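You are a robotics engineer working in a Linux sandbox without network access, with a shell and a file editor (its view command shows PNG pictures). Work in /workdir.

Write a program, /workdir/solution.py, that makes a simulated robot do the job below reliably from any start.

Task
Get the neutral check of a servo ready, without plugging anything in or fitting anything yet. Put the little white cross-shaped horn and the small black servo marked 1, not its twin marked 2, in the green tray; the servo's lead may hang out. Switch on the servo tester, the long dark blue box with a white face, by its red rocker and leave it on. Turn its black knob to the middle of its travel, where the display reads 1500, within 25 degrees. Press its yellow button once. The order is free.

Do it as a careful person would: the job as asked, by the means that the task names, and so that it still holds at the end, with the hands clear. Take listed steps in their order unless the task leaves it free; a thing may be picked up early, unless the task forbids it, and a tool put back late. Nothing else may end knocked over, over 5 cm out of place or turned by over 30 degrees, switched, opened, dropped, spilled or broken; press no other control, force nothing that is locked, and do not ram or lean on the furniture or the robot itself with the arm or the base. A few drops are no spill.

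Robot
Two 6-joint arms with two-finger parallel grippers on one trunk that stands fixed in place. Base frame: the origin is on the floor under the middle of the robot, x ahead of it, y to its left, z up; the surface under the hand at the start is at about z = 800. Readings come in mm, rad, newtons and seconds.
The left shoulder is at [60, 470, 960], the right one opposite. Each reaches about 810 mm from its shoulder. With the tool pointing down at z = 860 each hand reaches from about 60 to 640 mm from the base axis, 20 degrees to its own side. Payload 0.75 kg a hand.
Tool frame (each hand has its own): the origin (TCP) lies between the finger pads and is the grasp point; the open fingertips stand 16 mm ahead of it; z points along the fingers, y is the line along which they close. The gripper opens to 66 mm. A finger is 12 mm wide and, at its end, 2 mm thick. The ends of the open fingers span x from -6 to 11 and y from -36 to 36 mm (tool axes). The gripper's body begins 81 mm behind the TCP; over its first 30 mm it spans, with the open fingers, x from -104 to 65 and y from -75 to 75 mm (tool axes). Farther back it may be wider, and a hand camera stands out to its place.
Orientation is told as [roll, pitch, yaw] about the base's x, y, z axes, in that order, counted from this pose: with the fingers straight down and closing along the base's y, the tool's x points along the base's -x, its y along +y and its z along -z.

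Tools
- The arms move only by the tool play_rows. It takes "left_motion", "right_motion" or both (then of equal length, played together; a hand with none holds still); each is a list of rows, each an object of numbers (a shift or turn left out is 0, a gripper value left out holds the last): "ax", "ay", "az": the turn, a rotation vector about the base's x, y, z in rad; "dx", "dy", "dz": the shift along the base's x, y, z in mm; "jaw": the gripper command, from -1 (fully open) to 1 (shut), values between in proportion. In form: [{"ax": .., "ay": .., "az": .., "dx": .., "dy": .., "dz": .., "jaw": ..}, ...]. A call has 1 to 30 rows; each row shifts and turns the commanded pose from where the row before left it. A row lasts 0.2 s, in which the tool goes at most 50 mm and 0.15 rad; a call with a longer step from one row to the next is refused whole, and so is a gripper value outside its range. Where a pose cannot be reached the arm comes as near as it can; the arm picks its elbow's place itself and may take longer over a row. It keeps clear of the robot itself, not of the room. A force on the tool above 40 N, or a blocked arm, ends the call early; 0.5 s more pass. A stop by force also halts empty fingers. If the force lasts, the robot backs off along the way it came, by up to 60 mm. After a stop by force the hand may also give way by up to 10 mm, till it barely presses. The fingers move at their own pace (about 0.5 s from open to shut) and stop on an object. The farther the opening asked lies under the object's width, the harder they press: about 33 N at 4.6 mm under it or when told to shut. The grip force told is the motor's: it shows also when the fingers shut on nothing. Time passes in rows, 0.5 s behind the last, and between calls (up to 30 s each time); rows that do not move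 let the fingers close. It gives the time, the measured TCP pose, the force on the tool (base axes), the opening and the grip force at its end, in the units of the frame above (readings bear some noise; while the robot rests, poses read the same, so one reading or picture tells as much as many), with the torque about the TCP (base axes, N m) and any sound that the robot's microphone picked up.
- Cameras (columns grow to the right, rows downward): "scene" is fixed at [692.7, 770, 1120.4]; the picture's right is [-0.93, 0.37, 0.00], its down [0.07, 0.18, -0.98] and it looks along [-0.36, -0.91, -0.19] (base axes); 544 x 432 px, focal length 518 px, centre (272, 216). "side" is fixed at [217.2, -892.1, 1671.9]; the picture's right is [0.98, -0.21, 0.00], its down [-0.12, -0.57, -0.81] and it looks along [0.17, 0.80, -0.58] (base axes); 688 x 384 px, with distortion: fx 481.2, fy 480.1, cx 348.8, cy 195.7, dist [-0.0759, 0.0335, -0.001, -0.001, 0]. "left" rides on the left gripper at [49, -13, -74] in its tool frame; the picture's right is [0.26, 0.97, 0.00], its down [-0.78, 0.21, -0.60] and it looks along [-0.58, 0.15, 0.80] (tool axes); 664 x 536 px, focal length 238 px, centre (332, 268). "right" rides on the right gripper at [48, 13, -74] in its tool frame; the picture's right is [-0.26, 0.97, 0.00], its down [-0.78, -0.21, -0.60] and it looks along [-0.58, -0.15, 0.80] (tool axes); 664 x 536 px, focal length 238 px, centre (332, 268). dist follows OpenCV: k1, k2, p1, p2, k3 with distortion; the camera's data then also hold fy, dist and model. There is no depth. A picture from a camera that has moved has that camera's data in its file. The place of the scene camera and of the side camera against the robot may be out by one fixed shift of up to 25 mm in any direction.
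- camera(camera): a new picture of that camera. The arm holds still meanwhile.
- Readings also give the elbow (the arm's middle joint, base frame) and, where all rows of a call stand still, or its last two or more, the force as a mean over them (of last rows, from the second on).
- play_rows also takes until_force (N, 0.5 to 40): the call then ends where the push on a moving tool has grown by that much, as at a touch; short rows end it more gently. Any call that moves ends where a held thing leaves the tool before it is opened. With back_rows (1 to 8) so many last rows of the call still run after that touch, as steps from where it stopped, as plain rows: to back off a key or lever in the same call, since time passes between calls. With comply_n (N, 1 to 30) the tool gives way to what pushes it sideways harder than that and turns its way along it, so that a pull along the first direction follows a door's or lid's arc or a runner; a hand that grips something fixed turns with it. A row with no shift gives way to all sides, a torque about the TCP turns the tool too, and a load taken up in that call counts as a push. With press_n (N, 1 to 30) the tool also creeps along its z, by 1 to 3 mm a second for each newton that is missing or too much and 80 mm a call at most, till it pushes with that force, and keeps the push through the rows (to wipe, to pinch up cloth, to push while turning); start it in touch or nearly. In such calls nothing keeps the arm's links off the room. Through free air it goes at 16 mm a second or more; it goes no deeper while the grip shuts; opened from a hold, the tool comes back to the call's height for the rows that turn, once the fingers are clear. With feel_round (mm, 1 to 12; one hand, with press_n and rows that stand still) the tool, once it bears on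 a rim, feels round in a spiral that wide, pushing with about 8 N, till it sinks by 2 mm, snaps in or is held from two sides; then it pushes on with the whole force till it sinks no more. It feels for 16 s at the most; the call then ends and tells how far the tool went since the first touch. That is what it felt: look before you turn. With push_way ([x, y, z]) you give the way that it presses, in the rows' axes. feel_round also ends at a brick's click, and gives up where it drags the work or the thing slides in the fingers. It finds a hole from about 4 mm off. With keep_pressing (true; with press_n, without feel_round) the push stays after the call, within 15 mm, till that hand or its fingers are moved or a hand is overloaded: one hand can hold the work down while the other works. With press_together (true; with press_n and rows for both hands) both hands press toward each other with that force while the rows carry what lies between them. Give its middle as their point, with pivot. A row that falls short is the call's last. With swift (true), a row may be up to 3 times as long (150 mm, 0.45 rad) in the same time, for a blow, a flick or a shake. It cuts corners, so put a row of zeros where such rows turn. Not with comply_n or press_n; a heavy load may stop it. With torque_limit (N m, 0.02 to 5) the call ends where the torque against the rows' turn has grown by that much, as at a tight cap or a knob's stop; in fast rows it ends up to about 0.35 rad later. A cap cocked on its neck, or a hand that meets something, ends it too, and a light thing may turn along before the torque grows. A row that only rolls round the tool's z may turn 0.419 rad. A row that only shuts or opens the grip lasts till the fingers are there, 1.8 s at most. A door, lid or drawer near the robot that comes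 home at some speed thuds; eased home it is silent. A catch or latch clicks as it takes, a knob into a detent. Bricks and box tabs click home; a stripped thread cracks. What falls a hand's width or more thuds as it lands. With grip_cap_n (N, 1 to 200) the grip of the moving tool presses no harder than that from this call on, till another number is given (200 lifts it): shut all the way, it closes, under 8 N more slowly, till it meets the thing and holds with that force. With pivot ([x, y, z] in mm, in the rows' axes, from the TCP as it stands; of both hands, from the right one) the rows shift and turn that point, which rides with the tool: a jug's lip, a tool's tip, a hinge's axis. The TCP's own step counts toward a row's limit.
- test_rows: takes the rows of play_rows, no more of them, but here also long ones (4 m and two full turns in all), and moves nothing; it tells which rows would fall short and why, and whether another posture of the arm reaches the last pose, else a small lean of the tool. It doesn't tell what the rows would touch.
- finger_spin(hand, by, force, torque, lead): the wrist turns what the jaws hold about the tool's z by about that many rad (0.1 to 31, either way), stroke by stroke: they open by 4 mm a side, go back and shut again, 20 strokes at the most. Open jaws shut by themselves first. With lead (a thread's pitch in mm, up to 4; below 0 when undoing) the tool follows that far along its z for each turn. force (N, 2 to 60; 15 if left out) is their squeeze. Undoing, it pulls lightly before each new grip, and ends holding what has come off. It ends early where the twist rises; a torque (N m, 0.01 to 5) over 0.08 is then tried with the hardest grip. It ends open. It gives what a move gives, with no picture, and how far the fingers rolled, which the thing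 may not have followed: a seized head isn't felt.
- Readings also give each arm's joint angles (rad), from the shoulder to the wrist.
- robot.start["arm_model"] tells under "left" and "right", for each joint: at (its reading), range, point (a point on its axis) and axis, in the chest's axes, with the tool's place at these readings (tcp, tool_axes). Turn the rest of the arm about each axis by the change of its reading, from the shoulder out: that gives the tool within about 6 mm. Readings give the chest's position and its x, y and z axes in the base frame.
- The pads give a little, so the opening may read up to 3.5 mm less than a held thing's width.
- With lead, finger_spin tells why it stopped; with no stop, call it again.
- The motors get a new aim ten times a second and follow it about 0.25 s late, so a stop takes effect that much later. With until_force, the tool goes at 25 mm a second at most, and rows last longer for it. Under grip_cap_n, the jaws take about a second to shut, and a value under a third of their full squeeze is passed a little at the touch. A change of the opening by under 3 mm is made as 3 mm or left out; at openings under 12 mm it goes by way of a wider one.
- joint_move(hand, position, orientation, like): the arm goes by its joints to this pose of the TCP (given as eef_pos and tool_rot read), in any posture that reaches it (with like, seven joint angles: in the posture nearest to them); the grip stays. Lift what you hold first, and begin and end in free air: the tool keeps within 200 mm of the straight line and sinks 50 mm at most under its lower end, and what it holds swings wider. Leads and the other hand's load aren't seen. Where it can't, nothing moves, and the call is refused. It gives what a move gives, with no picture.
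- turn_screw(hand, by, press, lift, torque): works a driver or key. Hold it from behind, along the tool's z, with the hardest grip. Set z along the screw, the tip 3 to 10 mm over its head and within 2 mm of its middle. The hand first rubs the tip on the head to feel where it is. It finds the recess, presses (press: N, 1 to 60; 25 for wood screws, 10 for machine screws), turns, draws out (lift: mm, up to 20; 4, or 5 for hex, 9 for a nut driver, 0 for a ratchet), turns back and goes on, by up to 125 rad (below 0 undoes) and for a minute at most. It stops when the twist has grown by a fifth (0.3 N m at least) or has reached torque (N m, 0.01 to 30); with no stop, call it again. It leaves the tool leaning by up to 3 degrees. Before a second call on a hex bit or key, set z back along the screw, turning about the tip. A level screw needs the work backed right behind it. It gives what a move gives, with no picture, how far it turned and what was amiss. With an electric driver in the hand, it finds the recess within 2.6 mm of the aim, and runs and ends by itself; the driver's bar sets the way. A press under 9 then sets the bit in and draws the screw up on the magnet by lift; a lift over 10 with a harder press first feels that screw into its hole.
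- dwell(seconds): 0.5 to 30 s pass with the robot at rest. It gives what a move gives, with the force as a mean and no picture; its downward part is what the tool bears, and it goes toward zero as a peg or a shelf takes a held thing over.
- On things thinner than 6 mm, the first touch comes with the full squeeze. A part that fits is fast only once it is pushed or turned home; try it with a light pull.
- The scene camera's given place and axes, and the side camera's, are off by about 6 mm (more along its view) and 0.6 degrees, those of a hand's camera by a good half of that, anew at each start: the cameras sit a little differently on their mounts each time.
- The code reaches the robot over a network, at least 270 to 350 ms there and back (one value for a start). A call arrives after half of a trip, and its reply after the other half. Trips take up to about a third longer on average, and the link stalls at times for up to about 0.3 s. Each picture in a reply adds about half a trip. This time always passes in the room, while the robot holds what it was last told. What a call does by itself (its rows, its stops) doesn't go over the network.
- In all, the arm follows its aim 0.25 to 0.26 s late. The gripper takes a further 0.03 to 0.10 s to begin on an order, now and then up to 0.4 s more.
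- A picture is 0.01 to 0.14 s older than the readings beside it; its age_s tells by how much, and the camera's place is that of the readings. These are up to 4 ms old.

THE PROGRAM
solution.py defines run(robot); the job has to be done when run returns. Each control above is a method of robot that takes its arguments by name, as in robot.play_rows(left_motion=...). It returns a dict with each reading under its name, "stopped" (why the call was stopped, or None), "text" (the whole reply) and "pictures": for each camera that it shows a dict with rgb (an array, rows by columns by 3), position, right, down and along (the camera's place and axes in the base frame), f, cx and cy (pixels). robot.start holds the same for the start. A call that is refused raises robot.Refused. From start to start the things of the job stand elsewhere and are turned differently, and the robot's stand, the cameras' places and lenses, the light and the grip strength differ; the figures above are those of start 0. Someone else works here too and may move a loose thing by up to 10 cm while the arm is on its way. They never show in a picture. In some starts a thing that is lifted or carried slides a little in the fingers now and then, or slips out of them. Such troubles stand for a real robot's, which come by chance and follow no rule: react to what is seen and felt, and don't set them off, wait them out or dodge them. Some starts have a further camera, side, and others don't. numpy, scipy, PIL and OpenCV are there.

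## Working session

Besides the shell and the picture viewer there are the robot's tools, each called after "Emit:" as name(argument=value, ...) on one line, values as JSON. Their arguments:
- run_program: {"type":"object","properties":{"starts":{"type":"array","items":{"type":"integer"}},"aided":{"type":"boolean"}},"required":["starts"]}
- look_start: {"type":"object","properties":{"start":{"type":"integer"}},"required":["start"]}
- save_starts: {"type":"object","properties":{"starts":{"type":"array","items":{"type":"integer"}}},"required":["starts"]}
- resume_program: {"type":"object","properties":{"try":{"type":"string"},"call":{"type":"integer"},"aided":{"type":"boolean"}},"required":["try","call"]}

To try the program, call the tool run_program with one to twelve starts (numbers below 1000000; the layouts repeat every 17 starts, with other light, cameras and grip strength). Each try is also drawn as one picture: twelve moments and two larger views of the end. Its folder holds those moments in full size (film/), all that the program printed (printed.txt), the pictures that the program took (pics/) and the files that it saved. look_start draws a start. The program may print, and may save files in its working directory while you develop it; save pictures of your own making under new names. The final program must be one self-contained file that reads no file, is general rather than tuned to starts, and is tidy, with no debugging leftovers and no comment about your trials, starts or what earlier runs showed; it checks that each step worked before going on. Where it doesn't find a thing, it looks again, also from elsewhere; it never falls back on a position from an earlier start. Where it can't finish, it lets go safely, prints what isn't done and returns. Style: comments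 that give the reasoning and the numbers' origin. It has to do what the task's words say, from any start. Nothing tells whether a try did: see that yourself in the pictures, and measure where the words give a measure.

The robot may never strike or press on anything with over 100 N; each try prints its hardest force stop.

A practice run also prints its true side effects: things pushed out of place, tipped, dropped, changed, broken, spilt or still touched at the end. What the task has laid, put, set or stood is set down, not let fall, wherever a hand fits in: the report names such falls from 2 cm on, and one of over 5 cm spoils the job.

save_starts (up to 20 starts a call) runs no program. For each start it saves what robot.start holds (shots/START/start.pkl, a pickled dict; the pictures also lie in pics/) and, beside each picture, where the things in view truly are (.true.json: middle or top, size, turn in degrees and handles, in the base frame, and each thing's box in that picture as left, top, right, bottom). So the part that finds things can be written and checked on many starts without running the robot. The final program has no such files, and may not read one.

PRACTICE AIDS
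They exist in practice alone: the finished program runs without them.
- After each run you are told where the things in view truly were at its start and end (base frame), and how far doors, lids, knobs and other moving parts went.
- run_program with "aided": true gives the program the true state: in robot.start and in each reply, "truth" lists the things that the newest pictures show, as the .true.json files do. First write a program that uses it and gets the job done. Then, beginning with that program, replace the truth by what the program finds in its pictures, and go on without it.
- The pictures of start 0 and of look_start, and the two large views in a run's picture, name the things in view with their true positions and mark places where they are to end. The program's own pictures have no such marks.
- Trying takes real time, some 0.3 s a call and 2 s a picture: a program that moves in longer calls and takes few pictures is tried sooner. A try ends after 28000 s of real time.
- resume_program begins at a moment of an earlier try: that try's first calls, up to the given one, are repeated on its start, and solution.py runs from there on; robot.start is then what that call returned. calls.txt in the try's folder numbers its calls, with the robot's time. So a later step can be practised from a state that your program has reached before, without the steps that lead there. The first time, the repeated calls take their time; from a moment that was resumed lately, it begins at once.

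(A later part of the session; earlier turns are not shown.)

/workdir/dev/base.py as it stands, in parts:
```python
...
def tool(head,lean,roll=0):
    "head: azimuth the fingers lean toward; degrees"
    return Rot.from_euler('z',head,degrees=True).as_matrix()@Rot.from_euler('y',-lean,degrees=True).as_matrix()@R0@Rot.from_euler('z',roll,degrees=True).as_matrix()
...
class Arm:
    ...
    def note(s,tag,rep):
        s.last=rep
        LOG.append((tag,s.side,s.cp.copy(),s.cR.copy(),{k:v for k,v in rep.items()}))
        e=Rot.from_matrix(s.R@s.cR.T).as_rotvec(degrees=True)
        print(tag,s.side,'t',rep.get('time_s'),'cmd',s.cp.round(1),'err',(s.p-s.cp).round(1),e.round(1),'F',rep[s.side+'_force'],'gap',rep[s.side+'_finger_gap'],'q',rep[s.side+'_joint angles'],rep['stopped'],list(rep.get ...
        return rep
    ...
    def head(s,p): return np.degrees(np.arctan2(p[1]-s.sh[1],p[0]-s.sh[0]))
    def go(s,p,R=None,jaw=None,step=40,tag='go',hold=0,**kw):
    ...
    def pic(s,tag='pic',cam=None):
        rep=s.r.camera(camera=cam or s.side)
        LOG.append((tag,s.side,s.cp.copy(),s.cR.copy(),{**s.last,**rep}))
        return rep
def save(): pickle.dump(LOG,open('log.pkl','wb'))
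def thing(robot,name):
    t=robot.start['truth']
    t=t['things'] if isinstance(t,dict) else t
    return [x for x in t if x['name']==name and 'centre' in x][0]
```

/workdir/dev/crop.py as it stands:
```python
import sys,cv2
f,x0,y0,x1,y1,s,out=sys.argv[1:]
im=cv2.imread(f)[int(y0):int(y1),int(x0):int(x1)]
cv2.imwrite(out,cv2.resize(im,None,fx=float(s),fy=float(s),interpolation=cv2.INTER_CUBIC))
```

View /tmp/a.png

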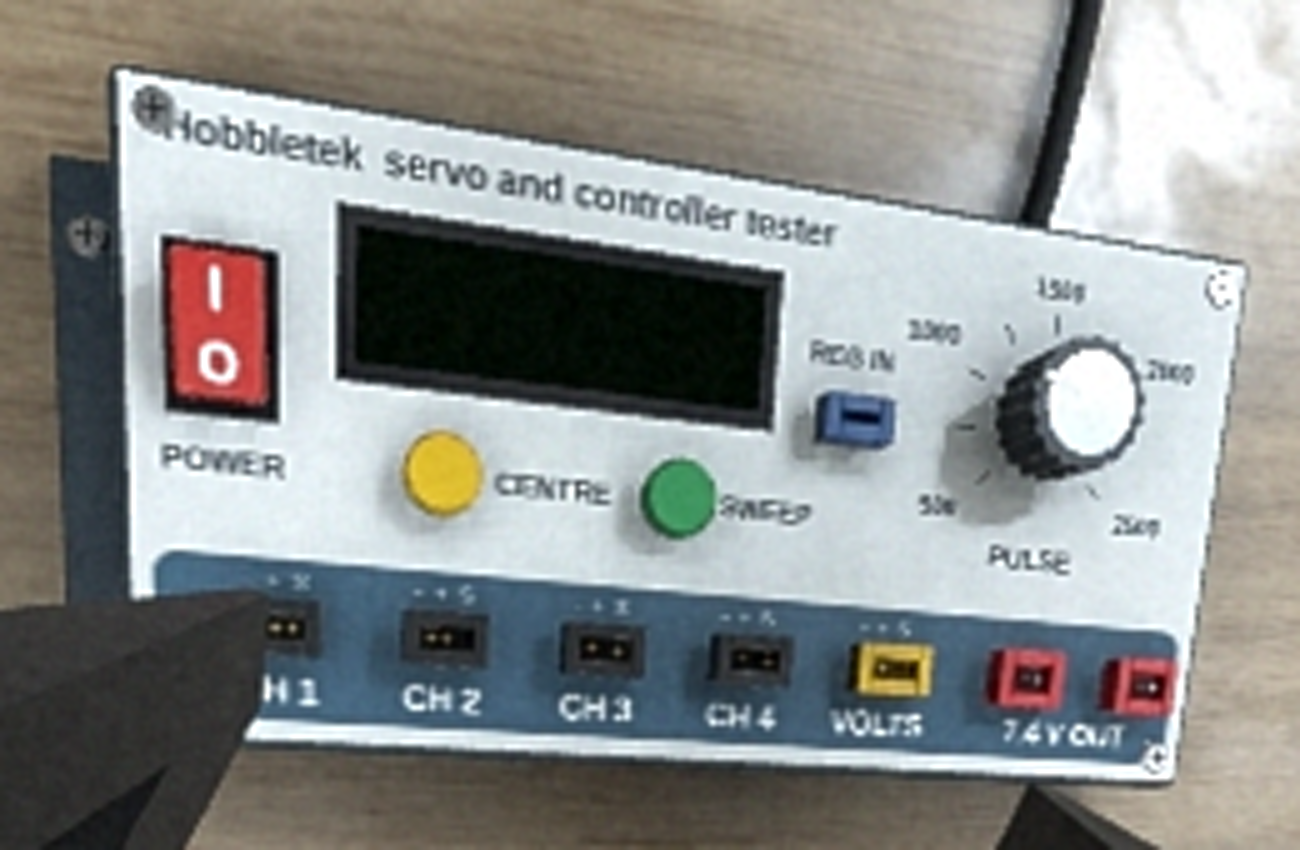

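View /tmp/b.png

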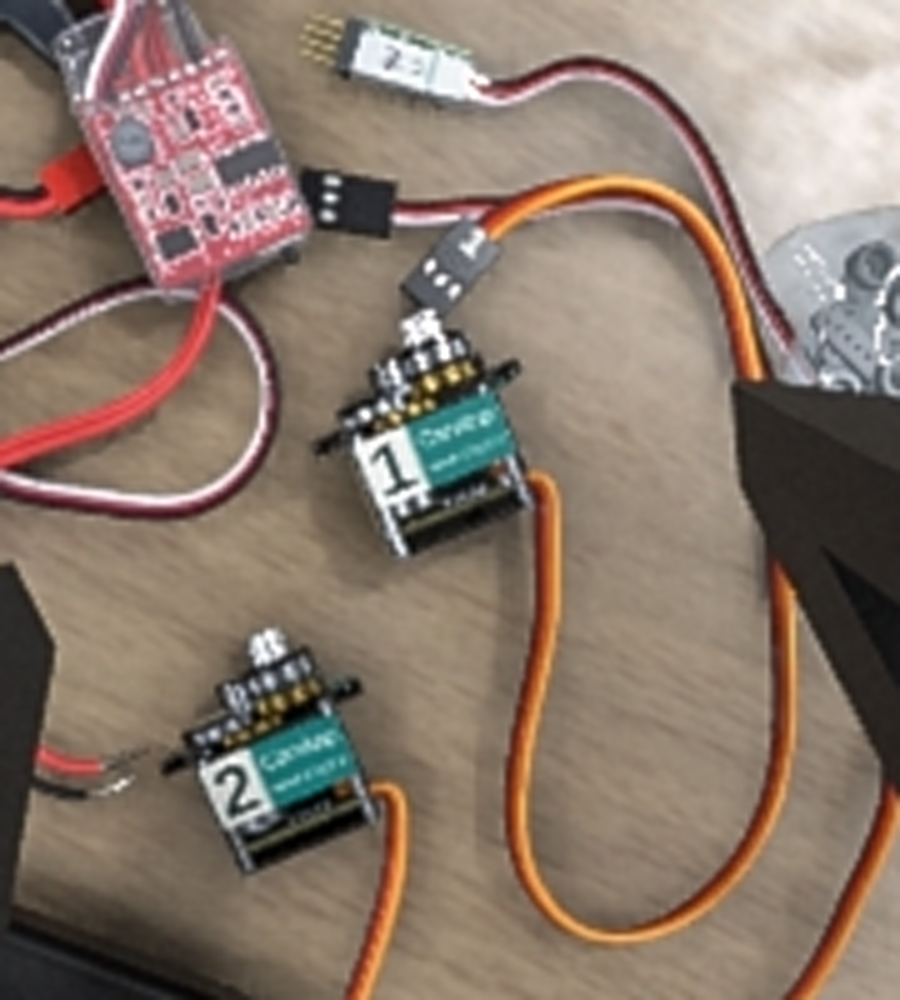

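View /tmp/c.png

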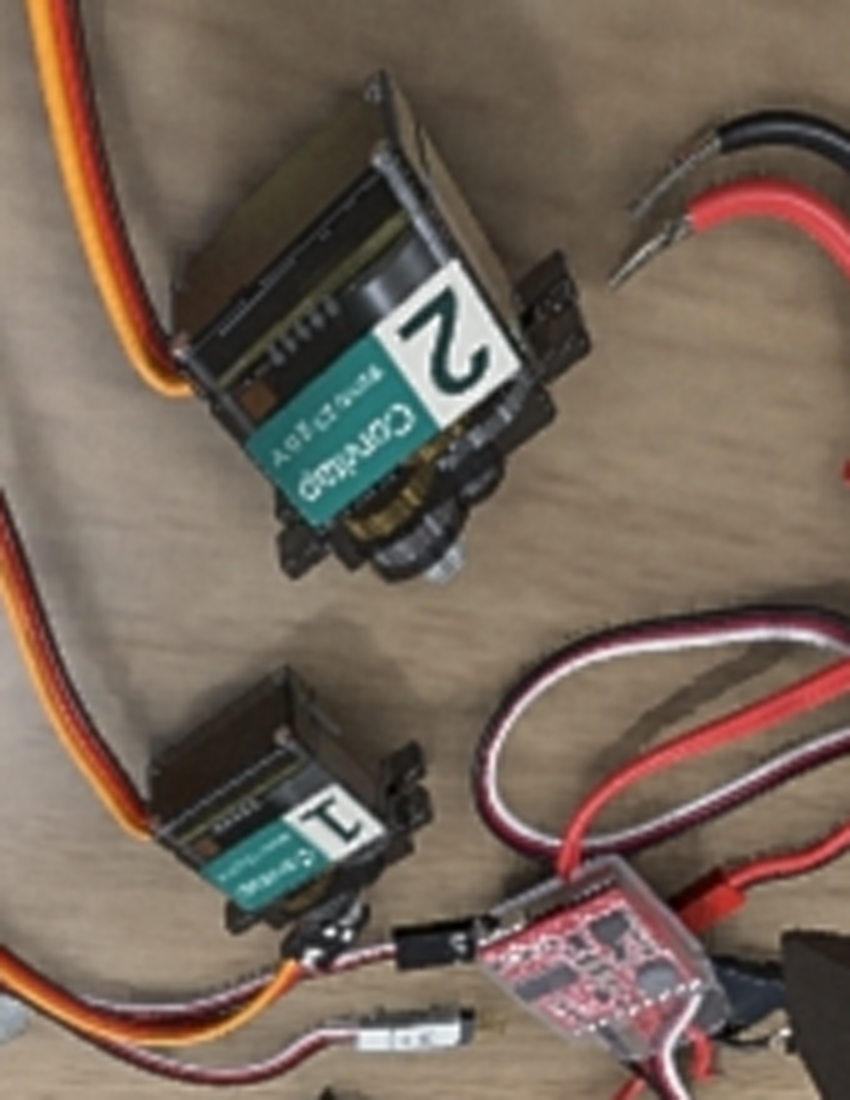

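```bash
cd /workdir; cat > dev/t1.py <<'E'
import pickle,numpy as np,cv2
from scipy.optimize import least_squares
from scipy.spatial.transform import Rotation as Rot
LOG=pickle.load(open('runs/002_start0/log.pkl','rb'))
pics=[(l[4],c,p) for l in LOG for c,p in l[4].get('pictures',{}).items()]
rep,c,p=pics[7]
print(c,{k:v for k,v in p.items() if k!='rgb'})
for t in rep['truth']: print(t)
u=lambda x,y:((x+.5)/5+200,(y+.5)/5+80)
obs=np.array([u(114,68),u(1245,266),u(1172,779),u(441,472),u(678,496),u(1089,397),u(217,325)])
Rc=np.array([p['right'],p['down'],p['along']]); C=np.array(p['position'])
def pts(x): 
    x0,x1,y0,y1=x[6:10]
    return np.array([[x1,y1,826],[x1,y0,826],[x0,y0,826],[666,205,832],[666,165,832],[687,95,841],[684,239,832]])
def res(x):
    R=Rot.from_rotvec(x[:3]).as_matrix()@Rc
    q=(pts(x)-C-x[3:6])@R.T
    return (q[:,:2]/q[:,2:]*p['f']+[p['cx'],p['cy']]-obs).ravel()
r=least_squares(res,[0,0,0,0,0,0,630,720,70,250]); print(r.x.round(3),np.degrees(r.x[:3]),r.fun.round(1))
x=r.x; R=Rot.from_rotvec(x[:3]).as_matrix()@Rc
S=6
yy,xx=np.meshgrid(270-np.arange(220*S)/S,730-np.arange(120*S)/S)
q=(np.dstack([xx,yy,xx*0+826])-C-x[3:6])@R.T
uv=(q[...,:2]/q[...,2:]*p['f']+[p['cx']-.5,p['cy']-.5]).astype('f4')
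cv2.imwrite('/tmp/a.png',cv2.remap(p['rgb'][...,::-1].copy(),uv[...,0],uv[...,1],cv2.INTER_CUBIC))
E
python3 dev/t1.py; P=runs/002_start0/pics; python3 dev/crop.py $P/024_scene.png 0 60 330 432 3 /tmp/b.png
```

```text
left {'position': array([ 634.7,  217.3, 1033.3]), 'right': array([ 0.025 , -0.9757,  0.2179]), 'down': array([-0.9777,  0.0216,  0.2088]), 'along': array([-0.2084, -0.2183, -0.9534]), 'f': 238.2, 'cx': 332.0, 'cy': 268.0, 'age_s': 0.102}
{'name': 'cross servo horn', 'centre': [388.0, 211.0, 802.0], 'size': [32.0, 17.0, 4.0], 'yaw': 4.0, 'tilt': 0, 'foot_top_z': [800.0, 804.0]}
{'name': 'passed parts tray', 'top': [345.0, -86.0, 803.0], 'size': [136.0, 86.0], 'yaw': -140.0}
{'name': 'number one micro servo', 'centre': [637.0, -150.0, 806.0], 'size': [32.0, 12.0, 28.0], 'yaw': -40.0, 'tilt': 90, 'foot_top_z': [800.0, 812.0]}
{'name': 'passed parts tray', 'centre': [345.0, -86.0, 811.0], 'size': [150.0, 100.0, 22.0], 'yaw': -140.0, 'tilt': 0, 'foot_top_z': [800.0, 822.0]}
{'name': 'tester power switch', 'centre': [684.0, 239.0, 830.0], 'handles': [[689.0, 239.0, 834.0]], 'moves': 'turns', 'axis': [0.0, 1.0, 0.0], 'pivot': [684.0, 239.0, 829.0], 'now': -0.0, 'shut_open': [0.0, 24.0]}
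{'name': 'pulse knob', 'centre': [687.0, 95.0, 833.0], 'handles': [[687.0, 95.0, 834.0]], 'moves': 'turns', 'axis': [0.0, 0.0, -1.0], 'pivot': [687.0, 95.0, 826.0], 'now': 67.5, 'shut_open': [0.0, 270.0]}
{'name': 'centre button', 'centre': [666.0, 205.0, 830.0], 'handles': [[666.0, 205.0, 832.0]], 'moves': 'slides', 'axis': [0.0, 0.0, -1.0], 'now': -0.0, 'shut_open': [0.0, 2.0]}
{'name': 'sweep button', 'centre': [666.0, 165.0, 830.0], 'handles': [[666.0, 165.0, 832.0]], 'moves': 'slides', 'axis': [0.0, 0.0, -1.0], 'now': -0.0, 'shut_open': [0.0, 2.0]}
{'name': 'servo holder', 'centre': [535.0, 210.0, 808.0], 'size': [68.0, 52.0, 16.0], 'yaw': -90.0, 'tilt': 0, 'foot_top_z': [800.0, 815.0]}
{'name': 'brass standoff', 'centre': [497.0, 133.0, 802.0], 'size': [26.0, 5.0, 5.0], 'yaw': -50.0, 'tilt': 0, 'foot_top_z': [800.0, 805.0]}
{'name': 'battery pack', 'centre': [535.0, 350.0, 829.0], 'size': [31.0, 15.0, 58.0], 'yaw': -80.0, 'tilt': 0, 'foot_top_z': [800.0, 858.0]}
{'name': 'battery charger', 'centre': [670.0, 410.0, 825.0], 'size': [110.0, 110.0, 50.0], 'yaw': -90.0, 'tilt': 0, 'foot_top_z': [800.0, 849.0]}
{'name': 'horn tray', 'centre': [850.0, 190.0, 811.0], 'size': [150.0, 100.0, 22.0], 'yaw': -90.0, 'tilt': 0, 'foot_top_z': [800.0, 822.0]}
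{'name': 'battery pack', 'centre': [508.0, 408.0, 807.0], 'size': [31.0, 15.0, 58.0], 'yaw': -104.0, 'tilt': 90, 'foot_top_z': [800.0, 815.0]}
{'name': 'big controller signal plug', 'centre': [677.0, -46.0, 801.0], 'size': [8.0, 3.0, 15.0], 'yaw': 27.0, 'tilt': 90, 'foot_top_z': [800.0, 803.0]}
{'name': 'big speed controller', 'centre': [585.0, -71.0, 805.0], 'size': [37.0, 30.0, 9.0], 'yaw': -63.0, 'tilt': 0, 'foot_top_z': [800.0, 809.0]}
[-6.00000e-03 -3.30000e-02  2.40000e-02 -1.94700e+00  1.63400e+00
  5.46200e+00  6.21550e+02  7.18397e+02  5.57000e+01  2.53182e+02] [-0.33199169 -1.91905461  1.38031235] [-0.   0.3  0.  -0.4  0.1  0.   0.1 -0.1  0.4 -0.1 -0.2  0.6 -0.2 -0.4]
```

View /tmp/a.png

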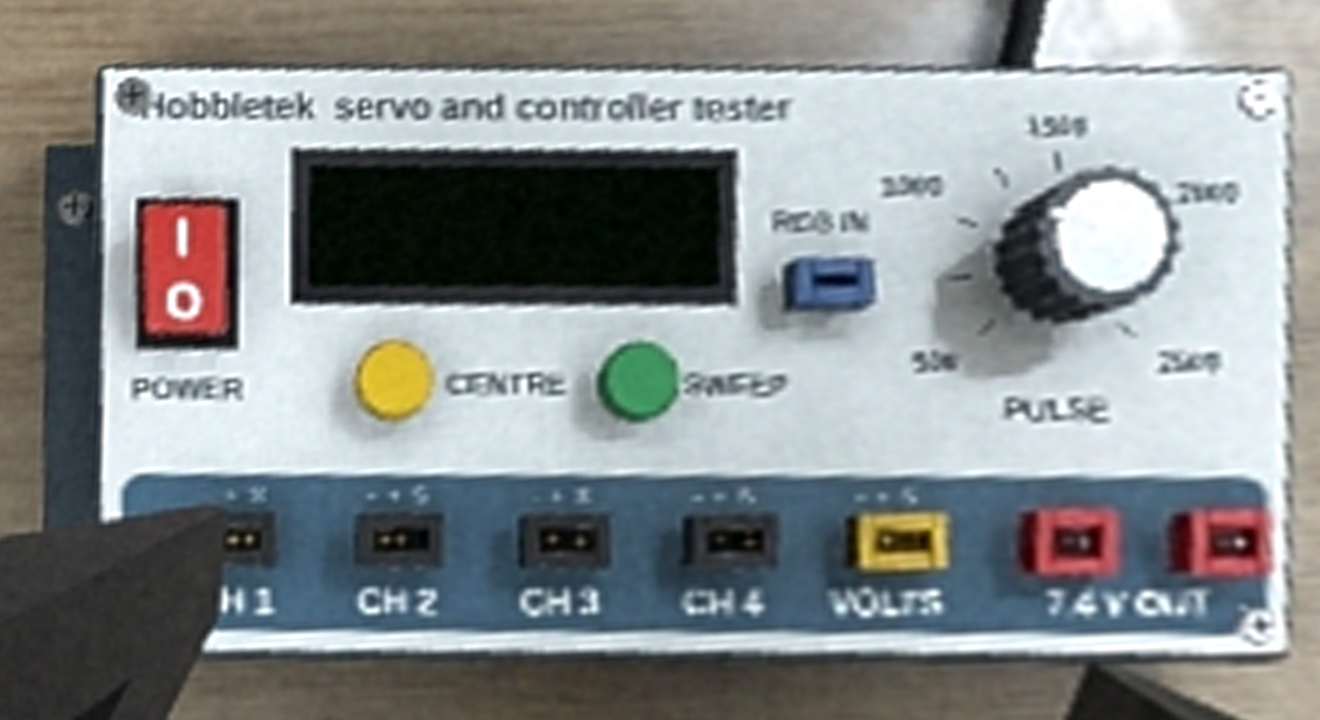

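View /tmp/b.png

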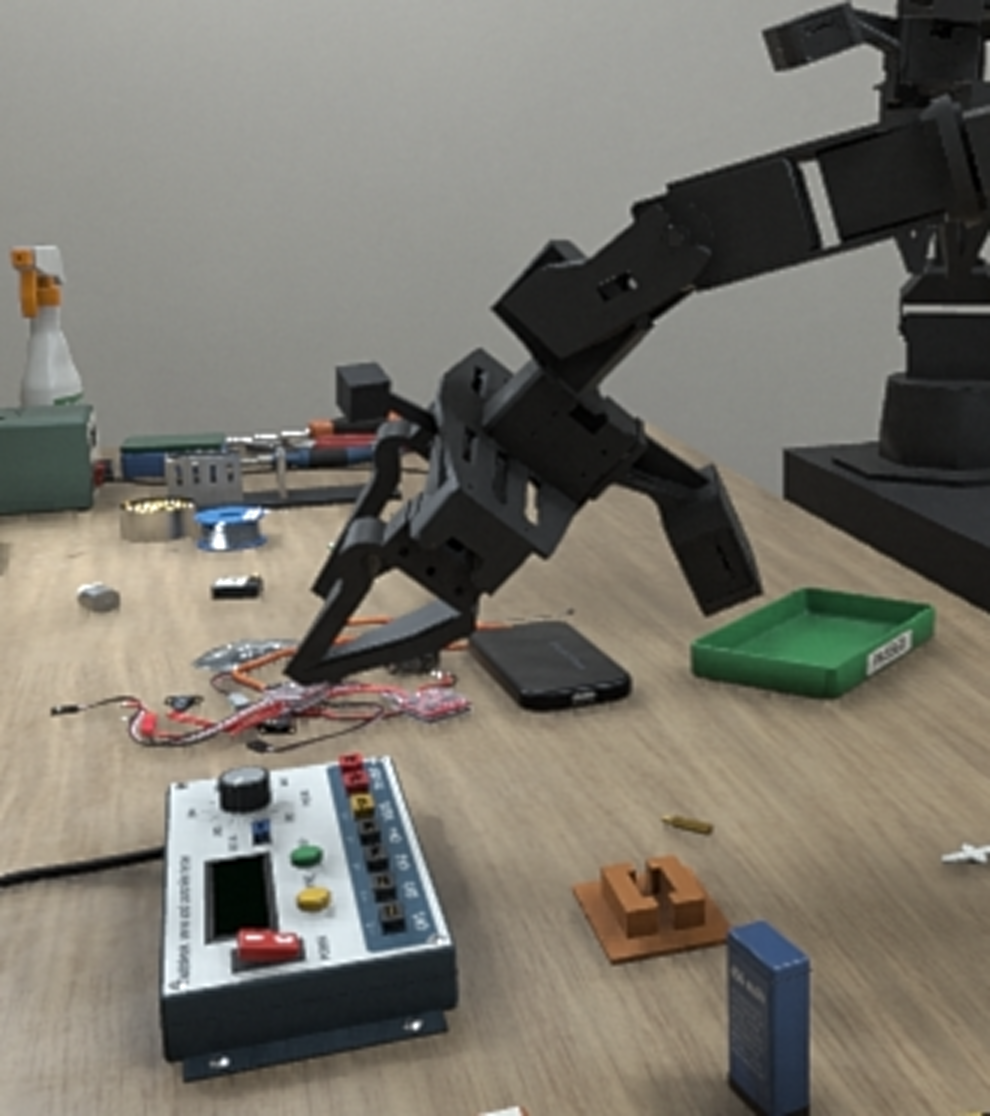

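```bash
cd /workdir; cat > dev/kin.py <<'E'
import numpy as np
from scipy.spatial.transform import Rotation as Rot
J6=[0,1,3,4,5,6]
class Kin:
    def __init__(s,start,side):
        m=start['arm_model'][side]; c=np.array([0,0,960.])
        s.at=np.array(m['at'])[J6]; s.pt=np.array(m['point'])[J6]+c; s.ax=np.array(m['axis'])[J6]; s.ax/=np.linalg.norm(s.ax,axis=1)[:,None]
        s.tcp=np.array(m['tcp'])+c; s.R=Rot.from_matrix(np.array(m['tool_axes']).T).as_matrix()
    def fk(s,q):
        R=np.eye(3); t=np.zeros(3); P=[];A=[]
        for k in range(6):
            P.append(R@s.pt[k]+t); A.append(R@s.ax[k])
            r=Rot.from_rotvec(s.ax[k]*(q[k]-s.at[k])).as_matrix()
            t=t+R@(s.pt[k]-r@s.pt[k]); R=R@r
        p=R@s.tcp+t; P=np.array(P);A=np.array(A)
        return p,R@s.R,np.vstack([np.cross(A,p-P).T,A.T])
    def ik(s,p,R,q):
        q=np.array(q,float)
        for _ in range(40):
            a,b,J=s.fk(q); e=np.r_[p-a,Rot.from_matrix(R@b.T).as_rotvec()*200]; J=J*np.r_[1,1,1,200,200,200][:,None]
            d=np.linalg.solve(J.T@J+1*np.eye(6),J.T@e); q+=d*min(1,0.3/max(abs(d).max(),1e-9))
            if abs(d).max()<1e-6: break
        return q
E
cat > dev/t2.py <<'E'
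import pickle,sys; sys.path.insert(0,'dev')
from kin import *; from base import rot_of
np.set_printoptions(suppress=True,linewidth=200)
st=pickle.load(open('shots/0/start.pkl','rb'))
LOG=pickle.load(open(sys.argv[1]+'/log.pkl','rb'))
prev={}
for tag,side,cp,cR,rep in LOG:
    if tag=='pic': continue
    K=Kin(st,side); q=np.array(rep[side+'_joint angles'])[J6]
    p,R,J=K.fk(q); qc=K.ik(cp,cR,q)
    tau=J.T@np.r_[np.array(rep[side+'_force'])/1000,rep[side+'_torque']]
    print(side,(p-rep[side+'_eef_pos']).round(1),'move',((q-prev.get(side,q))*1000).round(),'q-qc',((q-qc)*1000).round(),'tau',tau.round(2)); prev[side]=q
E
python3 dev/t2.py runs/002_start0
```

```text
left [0.3 0.5 0.5] move [0. 0. 0. 0. 0. 0.] q-qc [  2. -21.   6.   2.  -1.  -2.] tau [ 0.13 -2.21 -1.97  0.01 -0.03 -0.01]
left [ 0.5 -0.2  0.8] move [  -2.   82.  125.    0. -210.    0.] q-qc [ -0. -27.  11.   2.  -3.  -2.] tau [-0.04 -2.05 -2.15  0.11 -0.32  0.05]
left [-0.  -0.   0.3] move [  0.  65.  37.   0. -94.   0.] q-qc [ -0. -21.   8.   2.   2.  -2.] tau [ 0.14 -2.58 -2.33  0.03 -0.22  0.01]
left [-0.   0.4 -0.5] move [   0. -101. -155.    2.  297.   -4.] q-qc [-0. 25. 13.  4. -8. -6.] tau [ 0.14  3.16  2.15  0.12 -0.29 -0.02]
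left [0.2 0.3 0.1] move [-146.  497. -906.    0.  380. -139.] q-qc [  2. -23.  41.   5. -18.   3.] tau [0.18 3.03 6.44 0.12 5.35 0.03]
left [ 0.1 -0.4  0.6] move [ -14.   77.   -4.  -77. -220.  -14.] q-qc [  1. -20.  33.  13.  -6.  -2.] tau [0.41 1.26 3.71 0.34 3.65 0.09]
left [0.1 0.1 0.6] move [ -54. -173.  334.   89. -495. -520.] q-qc [ -2.  35.   5.  17.   4. -11.] tau [ 0.01 -1.14 -6.46 -0.05 -4.8  -0.02]
left [0.2 0.3 1.2] move [   -4.    -2.   -28.     6.    40. -1400.] q-qc [ -7.  33. -24.  24.  44. -16.] tau [0.04 3.84 4.59 0.04 2.31 0.06]
left [-0.   0.3  0.3] move [    7.     0.   -12.   -42.     7. -1447.] q-qc [  0.  33. -36. -19.  53.  21.] tau [-0.22 -2.01 -4.31  0.02 -2.75  0.09]
left [0.2 0.4 0.4] move [   9.   -1.  165.  -23. -438.   23.] q-qc [  0.   3. -30. -28.  64.  25.] tau [-0.6  -3.43 -3.06 -0.09 -1.13  0.01]
left [ 0.1 -0.2  0.4] move [-103. -445.  370.   89.  523. 1311.] q-qc [ -3.  46. -41.  12.  42. -24.] tau [ 0.25  0.04 -4.68  0.05 -3.62 -0.09]
left [-0.2  0.1  0.4] move [  -7.  -20.   35.   16.  -29. 1396.] q-qc [ -9.  26.  -6.  27.  12. -24.] tau [-0.58 -0.03 -4.93 -0.03 -3.17  0.03]
right [ 0.3 -0.5 -0.3] move [0. 0. 0. 0. 0. 0.] q-qc [  2. -16.  25.   5. -10.   5.] tau [-0.16  1.87  4.7  -0.13  3.83  0.05]
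right [ 0.  -0.2  0.3] move [-101.    3.  132.   16. -393. -632.] q-qc [ -4. -13.   0.  21.  15.  -6.] tau [-0.24 -3.62 -2.79 -0.07 -0.71  0.02]
right [-0.2 -0.3 -0.4] move [ -21.   38.   91.   19. -347.  -42.] q-qc [ -4. -11.  -1.  26.  23. -20.] tau [ 0.01 -3.76 -3.04 -0.03 -0.96 -0.04]
right [-0.3  0.1 -0.4] move [   3.  -43.   63.  -33.  -65. 1419.] q-qc [ -0.  32.  17. -11. -12.   6.] tau [-0.37 -0.32 -6.04  0.01 -4.22  0.05]
right [-0.3 -0.2 -0.1] move [   7.   -2.  -23.  -26.   44. 1503.] q-qc [  7.  30.  -7. -36.  33.  25.] tau [-0.24  2.42  1.15 -0.04  0.16 -0.  ]
```

```bash
cd /workdir; cat > dev/ex2.py <<'E'
def run(robot):
    try:
        L=Arm(robot,'left'); K=Kin(robot.start,'left')
        knob=np.array(thing(robot,'pulse knob')['centre'])
        p=np.array([500,knob[1]+150,1000.]); h=L.head(p); L.go(p,tool(h,20,0)); L.go(p,tool(h,20,80))
        p=np.array([610,knob[1]+100,950.]); h=L.head(p); L.go(p,tool(h,33,150),hold=2); L.pic()
        q0=K.ik(L.cp,L.cR,np.array(L.last['left_joint angles'])[J6])
        for j in range(6):
            for d in [0.03,0.06,0.09,0.06,0.03,0,-0.03,0]:
                q=q0.copy(); q[j]+=d*(1 if j<3 else 1.5); p,R,_=K.fk(q); L.go(p,R,tag=f'j{j}'); L.pic()
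        p,R,_=K.fk(q0)
        L.go(p+[0,0,40],R); 
        for k in range(4): L.note('dwell',robot.dwell(seconds=2))
        p=np.array([580,knob[1]+110,930.])
        for roll in (120,90,60,30,0,-30,-60,-90):
            L.go(p,tool(h,22,roll)); L.pic()
    finally: save()
E
cat dev/base.py dev/kin.py dev/ex2.py > solution.py
```

```text
(no output)
```

Emit:
run_program(starts=[0,1,2], aided=true)

```text
start 0: the program ran to its end; ended at 111 s after 121 calls; force stops 0; side effects: none; picture: runs/003_start0/film.png
truly, at the start (base frame, mm): cross servo horn middle [388.0, 211.0, 802.0], turned 4.0 degrees; passed parts tray top [345.0, -86.0, 803.0], turned -140.0 degrees; number one micro servo middle [637.0, -150.0, 806.0], turned -40.0 degrees; passed parts tray middle [345.0, -86.0, 811.0], turned -140.0 degrees; tester power switch middle [684.0, 239.0, 830.0], turned to -0.0 degrees (shut 0.0, open 24.0); pulse knob middle [687.0, 95.0, 833.0], turned to 67.5 degrees (shut 0.0, open 270.0); centre button middle [666.0, 205.0, 830.0], slid to -0.0 (shut 0.0, open 2.0); brass standoff middle [497.0, 133.0, 802.0], turned -50.0 degrees; servo holder middle [535.0, 210.0, 808.0], turned -90.0 degrees; power bank middle [511.0, -113.0, 807.0], turned -85.0 degrees; battery pack middle [535.0, 350.0, 829.0], turned -80.0 degrees; cable tie middle [516.0, -235.0, 802.0], turned 91.0 degrees; small nylon gear middle [350.0, 450.0, 804.0], turned -90.0 degrees; motor wire middle [577.0, -109.0, 804.0]; big speed controller middle [585.0, -71.0, 805.0], turned -63.0 degrees; battery pack middle [508.0, 408.0, 807.0], turned -104.0 degrees
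truly, at the end (base frame, mm): cross servo horn middle [388.0, 211.0, 802.0], turned 4.0 degrees; passed parts tray top [345.0, -86.0, 803.0], turned -140.0 degrees; number one micro servo middle [637.0, -150.0, 806.0], turned -40.0 degrees; passed parts tray middle [345.0, -86.0, 811.0], turned -140.0 degrees; tester power switch middle [684.0, 239.0, 830.0], turned to -0.0 degrees (shut 0.0, open 24.0); pulse knob middle [687.0, 95.0, 833.0], turned to 67.5 degrees (shut 0.0, open 270.0); centre button middle [666.0, 205.0, 830.0], slid to -0.0 (shut 0.0, open 2.0); servo holder middle [535.0, 210.0, 808.0], turned -90.0 degrees; sweep button middle [666.0, 165.0, 830.0], slid to -0.0 (shut 0.0, open 2.0); brass standoff middle [497.0, 133.0, 802.0], turned -50.0 degrees; battery pack middle [535.0, 350.0, 829.0], turned -80.0 degrees; store button middle [634.0, 407.0, 828.0], slid to -0.0 (shut 0.0, open 2.0); battery pack middle [508.0, 408.0, 807.0], turned -104.0 degrees; battery charger middle [670.0, 410.0, 825.0], turned -90.0 degrees; charge button middle [634.0, 439.0, 828.0], slid to -0.0 (shut 0.0, open 2.0); double servo horn middle [828.0, 190.0, 806.0], turned -45.0 degrees
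truly, parts that move: tester power switch turns from 0 (shut) to 24 (open) degrees: -0 at the start, -0 to -0 on the way, -0 at the end; pulse knob turns from 0 (shut) to 270 (open) degrees: 67.5 at the start, 67.5 to 67.5 on the way, 67.5 at the end; centre button slides from 0 (shut) to 2 (open) mm: -0 at the start, -0 to -0 on the way, -0 at the end; sweep button slides from 0 (shut) to 2 (open) mm: -0 at the start, -0 to -0 on the way, -0 at the end; store button slides from 0 (shut) to 2 (open) mm: -0 at the start, -0 to -0 on the way, -0 at the end; charge button slides from 0 (shut) to 2 (open) mm: -0 at the start, -0 to -0 on the way, -0 at the end
66, 0.599, 0.0, 1.176, -0.014, 0.84, -2.602] None []
j5 left t 79.3 cmd [610. 195. 950.] err [-1.6  1.3 -8.9] [1.3 2.3 0.7] F [3.1, -1.8, 1.7] gap 65.9 q [0.466, 0.599, 0.0, 1.176, -0.016, 0.838, -2.642] None []
j5 left t 80.8 cmd [610. 195. 950.] err [-2.3  1.3 -9.1] [ 1.8  2.4 -0.1] F [-12.3, 5.6, -3.2] gap 65.9 q [0.466, 0.599, 0.0, 1.175, -0.012, 0.843, -2.613] None []
go left t 82.2 cmd [610. 195. 990.] err [ -1.6   0.8 -23.8] [2.3 3.5 0.1] F [-4.6, 2.6, -7.5] gap 65.9 q [0.468, 0.6, 0.0, 1.08, -0.012, 0.958, -2.613] None []
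dwell left t 85.1 cmd [610. 195. 990.] err [ -1.6   0.6 -21.6] [2.2 3.5 0. ] F [-3.5, 1.6, -6.5] gap 65.9 q [0.468, 0.599, 0.0, 1.075, -0.012, 0.962, -2.613] None []
dwell left t 88.0 cmd [610. 195. 990.] err [ -1.2   0.2 -20.2] [2.1 3.3 0. ] F [0.2, 0.0, -5.1] gap 65.9 q [0.468, 0.597, 0.0, 1.073, -0.012, 0.963, -2.613] None []
dwell left t 90.8 cmd [610. 195. 990.] err [ -1.    0.4 -19. ] [2.1 3.2 0.1] F [1.2, 0.1, -4.3] gap 65.9 q [0.468, 0.597, 0.0, 1.072, -0.012, 0.963, -2.613] None []
dwell left t 93.7 cmd [610. 195. 990.] err [ -1.    0.2 -18. ] [2.1 3.1 0.1] F [1.9, -0.8, -3.3] gap 65.9 q [0.468, 0.595, 0.0, 1.072, -0.012, 0.963, -2.613] None []
go left t 95.3 cmd [580. 205. 930.] err [1.1 0.9 4.3] [ 0.8  0.8 -0.5] F [1.7, -0.4, 3.8] gap 65.9 q [0.471, 0.597, 0.0, 1.154, -0.007, 1.026, -2.094] None []
go left t 97.4 cmd [580. 205. 930.] err [-1.6 -0.5 -0.9] [ 0.2  1.9 -1. ] F [-3.6, 1.3, 1.4] gap 65.9 q [0.469, 0.602, 0.0, 1.161, 0.014, 1.028, -1.587] None []
go left t 99.5 cmd [580. 205. 930.] err [-1.8 -0.4 -3.8] [-0.1  1.8 -0.9] F [9.2, -4.5, 4.2] gap 65.9 q [0.468, 0.602, 0.0, 1.169, 0.019, 1.016, -1.063] None []
go left t 101.6 cmd [580. 205. 930.] err [-2.5  0.  -9.3] [-0.2  1.8 -0.9] F [13.2, -7.1, 3.4] gap 65.9 q [0.466, 0.602, 0.0, 1.189, 0.024, 0.995, -0.543] None []
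go left t 103.7 cmd [580. 205. 930.] err [ -2.1   0.8 -11.4] [-0.   1.6 -0.6] F [12.2, -5.5, 1.7] gap 65.9 q [0.466, 0.602, 0.0, 1.197, 0.019, 0.983, -0.014] None []
go left t 105.7 cmd [580. 205. 930.] err [ -2.1   2.2 -14.9] [ 0.3  1.3 -0.8] F [16.9, -8.1, 1.9] gap 65.9 q [0.466, 0.602, 0.0, 1.211, 0.01, 0.969, 0.508] None []
go left t 107.8 cmd [580. 205. 930.] err [ -1.9   2.2 -14.8] [ 0.8  0.9 -0.3] F [7.2, -2.3, -2.3] gap 65.9 q [0.471, 0.6, 0.0, 1.211, -0.005, 0.967, 1.049] None []
go left t 109.9 cmd [580. 205. 930.] err [ -1.7   2.1 -14.4] [ 1.3  0.6 -0. ] F [2.7, -0.8, -3.7] gap 65.9 q [0.476, 0.6, 0.0, 1.213, -0.023, 0.965, 1.588] None []

start 1: the program ran to its end; ended at 116 s after 121 calls; force stops 0; side effects: none; picture: runs/003_start1/film.png
truly, at the start (base frame, mm): cross servo horn middle [353.0, 277.0, 802.0], turned -42.0 degrees; passed parts tray top [284.0, -12.0, 803.0], turned 94.0 degrees; number one micro servo middle [637.0, -150.0, 806.0], turned -40.0 degrees; passed parts tray middle [284.0, -12.0, 811.0], turned 94.0 degrees; tester power switch middle [684.0, 239.0, 830.0], turned to -0.0 degrees (shut 0.0, open 24.0); pulse knob middle [687.0, 95.0, 833.0], turned to 67.5 degrees (shut 0.0, open 270.0); centre button middle [666.0, 205.0, 830.0], slid to -0.0 (shut 0.0, open 2.0); power bank middle [511.0, -113.0, 807.0], turned -85.0 degrees; cable tie middle [516.0, -235.0, 802.0], turned 91.0 degrees; motor wire middle [571.0, -111.0, 803.0]; motor wire middle [577.0, -109.0, 804.0]; big speed controller middle [585.0, -71.0, 805.0], turned -63.0 degrees; brass standoff middle [497.0, 133.0, 802.0], turned -50.0 degrees; number two micro servo middle [585.0, -152.0, 806.0], turned -39.0 degrees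; servo lead middle [567.0, -213.0, 803.0]; servo holder middle [535.0, 210.0, 808.0], turned -90.0 degrees
truly, at the end (base frame, mm): cross servo horn middle [353.0, 277.0, 802.0], turned -42.0 degrees; passed parts tray top [284.0, -12.0, 803.0], turned 94.0 degrees; number one micro servo middle [637.0, -150.0, 806.0], turned -40.0 degrees; passed parts tray middle [284.0, -12.0, 811.0], turned 94.0 degrees; tester power switch middle [684.0, 239.0, 830.0], turned to -0.0 degrees (shut 0.0, open 24.0); pulse knob middle [687.0, 95.0, 833.0], turned to 67.5 degrees (shut 0.0, open 270.0); centre button middle [666.0, 205.0, 830.0], slid to -0.0 (shut 0.0, open 2.0); servo holder middle [535.0, 210.0, 808.0], turned -90.0 degrees; sweep button middle [666.0, 165.0, 830.0], slid to -0.0 (shut 0.0, open 2.0); brass standoff middle [497.0, 133.0, 802.0], turned -50.0 degrees; battery pack middle [535.0, 350.0, 829.0], turned -80.0 degrees; store button middle [634.0, 407.0, 828.0], slid to -0.0 (shut 0.0, open 2.0); battery pack middle [508.0, 408.0, 807.0], turned -104.0 degrees; battery charger middle [670.0, 410.0, 825.0], turned -90.0 degrees; charge button middle [634.0, 439.0, 828.0], slid to -0.0 (shut 0.0, open 2.0); double servo horn middle [828.0, 190.0, 806.0], turned -45.0 degrees
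truly, parts that move: tester power switch turns from 0 (shut) to 24 (open) degrees: -0 at the start, -0 to -0 on the way, -0 at the end; pulse knob turns from 0 (shut) to 270 (open) degrees: 67.5 at the start, 67.5 to 67.5 on the way, 67.5 at the end; centre button slides from 0 (shut) to 2 (open) mm: -0 at the start, -0 to -0 on the way, -0 at the end; sweep button slides from 0 (shut) to 2 (open) mm: -0 at the start, -0 to -0 on the way, -0 at the end; store button slides from 0 (shut) to 2 (open) mm: -0 at the start, -0 to -0 on the way, -0 at the end; charge button slides from 0 (shut) to 2 (open) mm: -0 at the start, -0 to -0 on the way, -0 at the end
007, 0.826, -2.608] None []
j5 left t 84.0 cmd [610. 195. 950.] err [ -3.5   1.6 -10.8] [1.4 2.3 0.3] F [4.5, -1.6, 1.8] gap 66.1 q [0.466, 0.593, 0.0, 1.192, -0.01, 0.827, -2.653] None []
j5 left t 85.6 cmd [610. 195. 950.] err [ -2.9   1.4 -10.7] [ 1.6  2.1 -0.1] F [9.2, -3.5, 2.9] gap 66.1 q [0.466, 0.593, 0.0, 1.192, -0.01, 0.824, -2.616] None []
go left t 87.2 cmd [610. 195. 990.] err [ -2.7   1.7 -26.5] [2.1 3.2 0. ] F [-4.5, 1.7, -7.8] gap 66.1 q [0.466, 0.59, 0.0, 1.107, -0.01, 0.934, -2.616] None []
dwell left t 90.2 cmd [610. 195. 990.] err [ -2.7   1.2 -23.1] [ 2.   3.1 -0.1] F [-2.3, 1.6, -5.9] gap 66.1 q [0.466, 0.59, 0.0, 1.098, -0.01, 0.941, -2.616] None []
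dwell left t 93.0 cmd [610. 195. 990.] err [ -2.2   1.  -21.6] [ 1.9  2.9 -0.1] F [-0.9, 0.8, -5.2] gap 66.1 q [0.466, 0.588, 0.0, 1.096, -0.01, 0.942, -2.616] None []
dwell left t 95.8 cmd [610. 195. 990.] err [ -2.1   1.  -20.4] [ 1.9  2.9 -0. ] F [0.7, -1.2, -4.0] gap 66.1 q [0.466, 0.588, 0.0, 1.094, -0.01, 0.942, -2.616] None []
dwell left t 98.7 cmd [610. 195. 990.] err [ -2.    0.7 -19.7] [ 1.9  2.8 -0.1] F [1.9, -1.6, -2.7] gap 66.1 q [0.466, 0.586, 0.0, 1.094, -0.009, 0.942, -2.616] None []
go left t 100.3 cmd [580. 205. 930.] err [-0.6  0.2  2. ] [ 0.6  0.9 -0.7] F [-2.9, 0.8, 3.4] gap 66.1 q [0.471, 0.593, 0.0, 1.168, -0.003, 1.016, -2.098] None []
go left t 102.5 cmd [580. 205. 930.] err [-2.1  0.3 -1.7] [ 0.3  1.7 -1.1] F [3.4, -2.2, 4.3] gap 66.1 q [0.468, 0.597, 0.0, 1.173, 0.014, 1.018, -1.588] None []
go left t 104.8 cmd [580. 205. 930.] err [-2.4  0.5 -5.3] [-0.   1.7 -0.8] F [8.2, -4.3, 3.2] gap 66.1 q [0.468, 0.597, 0.0, 1.183, 0.019, 1.002, -1.065] None []
go left t 107.0 cmd [580. 205. 930.] err [ -3.2   0.8 -10.5] [-0.   1.7 -0.8] F [11.1, -4.9, 2.8] gap 66.1 q [0.466, 0.599, 0.0, 1.201, 0.019, 0.984, -0.541] None []
go left t 109.2 cmd [580. 205. 930.] err [ -2.9   1.  -12.5] [-0.1  1.4 -0.9] F [14.5, -7.5, 3.3] gap 66.1 q [0.466, 0.599, 0.0, 1.21, 0.019, 0.972, -0.019] None []
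go left t 111.3 cmd [580. 205. 930.] err [ -2.4   2.9 -13.2] [ 0.4  1.2 -0.6] F [12.2, -5.0, 1.0] gap 66.1 q [0.466, 0.597, 0.0, 1.213, 0.007, 0.969, 0.513] None []
go left t 113.4 cmd [580. 205. 930.] err [ -2.2   2.1 -15.6] [ 0.5  0.8 -0.3] F [16.2, -8.5, 1.2] gap 66.1 q [0.471, 0.597, 0.0, 1.222, -0.003, 0.956, 1.049] None []
go left t 115.6 cmd [580. 205. 930.] err [ -3.2   3.2 -15.7] [ 1.1  0.9 -0.2] F [1.8, -0.1, -3.2] gap 66.1 q [0.473, 0.597, 0.0, 1.222, -0.014, 0.962, 1.58] None []

start 2: the program ran to its end; ended at 107 s after 121 calls; force stops 0; side effects: none; picture: runs/003_start2/film.png
truly, at the start (base frame, mm): cross servo horn middle [357.0, 270.0, 802.0], turned -110.0 degrees; passed parts tray top [391.0, 155.0, 803.0], turned 32.0 degrees; number one micro servo middle [637.0, -100.0, 806.0], turned -40.0 degrees; passed parts tray middle [391.0, 155.0, 811.0], turned 32.0 degrees; tester power switch middle [684.0, 289.0, 830.0], turned to -0.0 degrees (shut 0.0, open 24.0); pulse knob middle [687.0, 145.0, 833.0], turned to 67.5 degrees (shut 0.0, open 270.0); centre button middle [666.0, 255.0, 830.0], slid to -0.0 (shut 0.0, open 2.0); power bank middle [511.0, -63.0, 807.0], turned -85.0 degrees; battery pack middle [535.0, 400.0, 829.0], turned -80.0 degrees; small nylon gear middle [350.0, 500.0, 804.0], turned -90.0 degrees; servo holder middle [535.0, 260.0, 808.0], turned -90.0 degrees; brass standoff middle [497.0, 183.0, 802.0], turned -50.0 degrees; cable tie middle [516.0, -185.0, 802.0], turned 91.0 degrees; battery pack middle [508.0, 458.0, 807.0], turned -104.0 degrees; motor wire middle [571.0, -61.0, 803.0]; motor wire middle [577.0, -59.0, 804.0]
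truly, at the end (base frame, mm): cross servo horn middle [357.0, 270.0, 802.0], turned -110.0 degrees; passed parts tray top [391.0, 155.0, 803.0], turned 32.0 degrees; number one micro servo middle [637.0, -100.0, 806.0], turned -40.0 degrees; passed parts tray middle [391.0, 155.0, 811.0], turned 32.0 degrees; tester power switch middle [684.0, 289.0, 830.0], turned to -0.0 degrees (shut 0.0, open 24.0); pulse knob middle [687.0, 145.0, 833.0], turned to 67.5 degrees (shut 0.0, open 270.0); centre button middle [666.0, 255.0, 830.0], slid to -0.0 (shut 0.0, open 2.0); servo holder middle [535.0, 260.0, 808.0], turned -90.0 degrees; sweep button middle [666.0, 215.0, 830.0], slid to -0.0 (shut 0.0, open 2.0); brass standoff middle [497.0, 183.0, 802.0], turned -50.0 degrees; battery pack middle [535.0, 400.0, 829.0], turned -80.0 degrees; store button middle [634.0, 457.0, 828.0], slid to -0.0 (shut 0.0, open 2.0); battery pack middle [508.0, 458.0, 807.0], turned -104.0 degrees; battery charger middle [670.0, 460.0, 825.0], turned -90.0 degrees; charge button middle [634.0, 489.0, 828.0], slid to -0.0 (shut 0.0, open 2.0); double servo horn middle [828.0, 240.0, 806.0], turned -45.0 degrees
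truly, parts that move: tester power switch turns from 0 (shut) to 24 (open) degrees: -0 at the start, -0 to -0 on the way, -0 at the end; pulse knob turns from 0 (shut) to 270 (open) degrees: 67.5 at the start, 67.5 to 67.5 on the way, 67.5 at the end; centre button slides from 0 (shut) to 2 (open) mm: -0 at the start, -0 to -0 on the way, -0 at the end; sweep button slides from 0 (shut) to 2 (open) mm: -0 at the start, -0 to -0 on the way, -0 at the end; store button slides from 0 (shut) to 2 (open) mm: -0 at the start, -0 to -0 on the way, -0 at the end; charge button slides from 0 (shut) to 2 (open) mm: -0 at the start, -0 to -0 on the way, -0 at the end
 0.0, 1.314, 0.0, 0.775, -2.613] None []
j5 left t 76.0 cmd [610. 245. 950.] err [-2.8  0.5 -9.2] [0.7 2.5 0.4] F [7.1, -2.3, 2.6] gap 66.0 q [0.389, 0.518, 0.0, 1.316, 0.0, 0.775, -2.656] None []
j5 left t 77.4 cmd [610. 245. 950.] err [-2.6  0.8 -9.2] [ 1.   2.2 -0.1] F [0.9, -0.6, -0.2] gap 66.0 q [0.389, 0.518, 0.0, 1.316, -0.003, 0.773, -2.62] None []
go left t 78.8 cmd [610. 245. 990.] err [ -2.8   0.9 -29.9] [ 1.7  3.9 -0. ] F [0.3, 0.3, -7.9] gap 66.0 q [0.389, 0.518, 0.0, 1.241, -0.002, 0.88, -2.618] None []
dwell left t 81.6 cmd [610. 245. 990.] err [ -2.4   0.5 -26.7] [ 1.6  3.7 -0.1] F [0.7, 0.9, -7.9] gap 66.0 q [0.389, 0.517, 0.0, 1.234, -0.002, 0.887, -2.618] None []
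dwell left t 84.4 cmd [610. 245. 990.] err [ -2.4   0.3 -25.5] [ 1.6  3.6 -0.1] F [8.5, -2.4, -4.7] gap 66.0 q [0.389, 0.515, 0.0, 1.232, -0.002, 0.887, -2.618] None []
dwell left t 87.3 cmd [610. 245. 990.] err [ -2.4  -0.  -24.3] [ 1.6  3.6 -0.1] F [8.4, -3.4, -3.4] gap 66.0 q [0.391, 0.513, 0.0, 1.232, -0.002, 0.887, -2.618] None []
dwell left t 90.1 cmd [610. 245. 990.] err [ -2.4  -0.1 -23.4] [ 1.5  3.4 -0.1] F [9.0, -3.2, -3.9] gap 66.0 q [0.391, 0.511, 0.0, 1.232, -0.002, 0.887, -2.616] None []
go left t 91.7 cmd [580. 255. 930.] err [-0.7 -2.2  1.9] [ 0.3  0.8 -0.7] F [0.9, -1.6, 3.6] gap 66.0 q [0.396, 0.517, 0.0, 1.302, 0.002, 0.955, -2.101] None []
go left t 93.7 cmd [580. 255. 930.] err [-2.3 -0.9 -1.8] [-0.1  1.6 -1. ] F [4.5, -3.6, 6.1] gap 66.0 q [0.389, 0.518, 0.0, 1.307, 0.019, 0.956, -1.593] None []
go left t 95.8 cmd [580. 255. 930.] err [-2.2  0.1 -4.3] [-0.1  1.4 -0.8] F [5.3, -2.3, 4.8] gap 66.0 q [0.387, 0.518, 0.0, 1.316, 0.021, 0.944, -1.07] None []
go left t 97.8 cmd [580. 255. 930.] err [-2.5  0.5 -8. ] [-0.1  1.2 -1. ] F [8.0, -3.5, 3.4] gap 66.0 q [0.387, 0.518, 0.0, 1.33, 0.019, 0.929, -0.548] None []
go left t 99.9 cmd [580. 255. 930.] err [ -2.7   1.6 -12.7] [-0.   0.9 -0.3] F [11.1, -4.3, 0.9] gap 66.0 q [0.389, 0.518, 0.0, 1.346, 0.009, 0.908, -0.009] None []
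go left t 102.0 cmd [580. 255. 930.] err [ -2.9   2.  -12.6] [ 0.5  0.8 -0.2] F [3.1, -1.5, -1.4] gap 66.0 q [0.391, 0.518, 0.0, 1.346, -0.002, 0.909, 0.52] None []
go left t 104.0 cmd [580. 255. 930.] err [ -3.2   1.6 -12.5] [ 0.8  0.7 -0. ] F [4.3, -0.7, -0.4] gap 66.0 q [0.396, 0.518, 0.0, 1.346, -0.014, 0.909, 1.059] None []
go left t 106.1 cmd [580. 255. 930.] err [ -4.2   1.8 -11.6] [ 1.5  0.9 -0.1] F [-7.7, 4.2, -3.4] gap 66.0 q [0.4, 0.518, 0.0, 1.342, -0.023, 0.922, 1.587] None []
```

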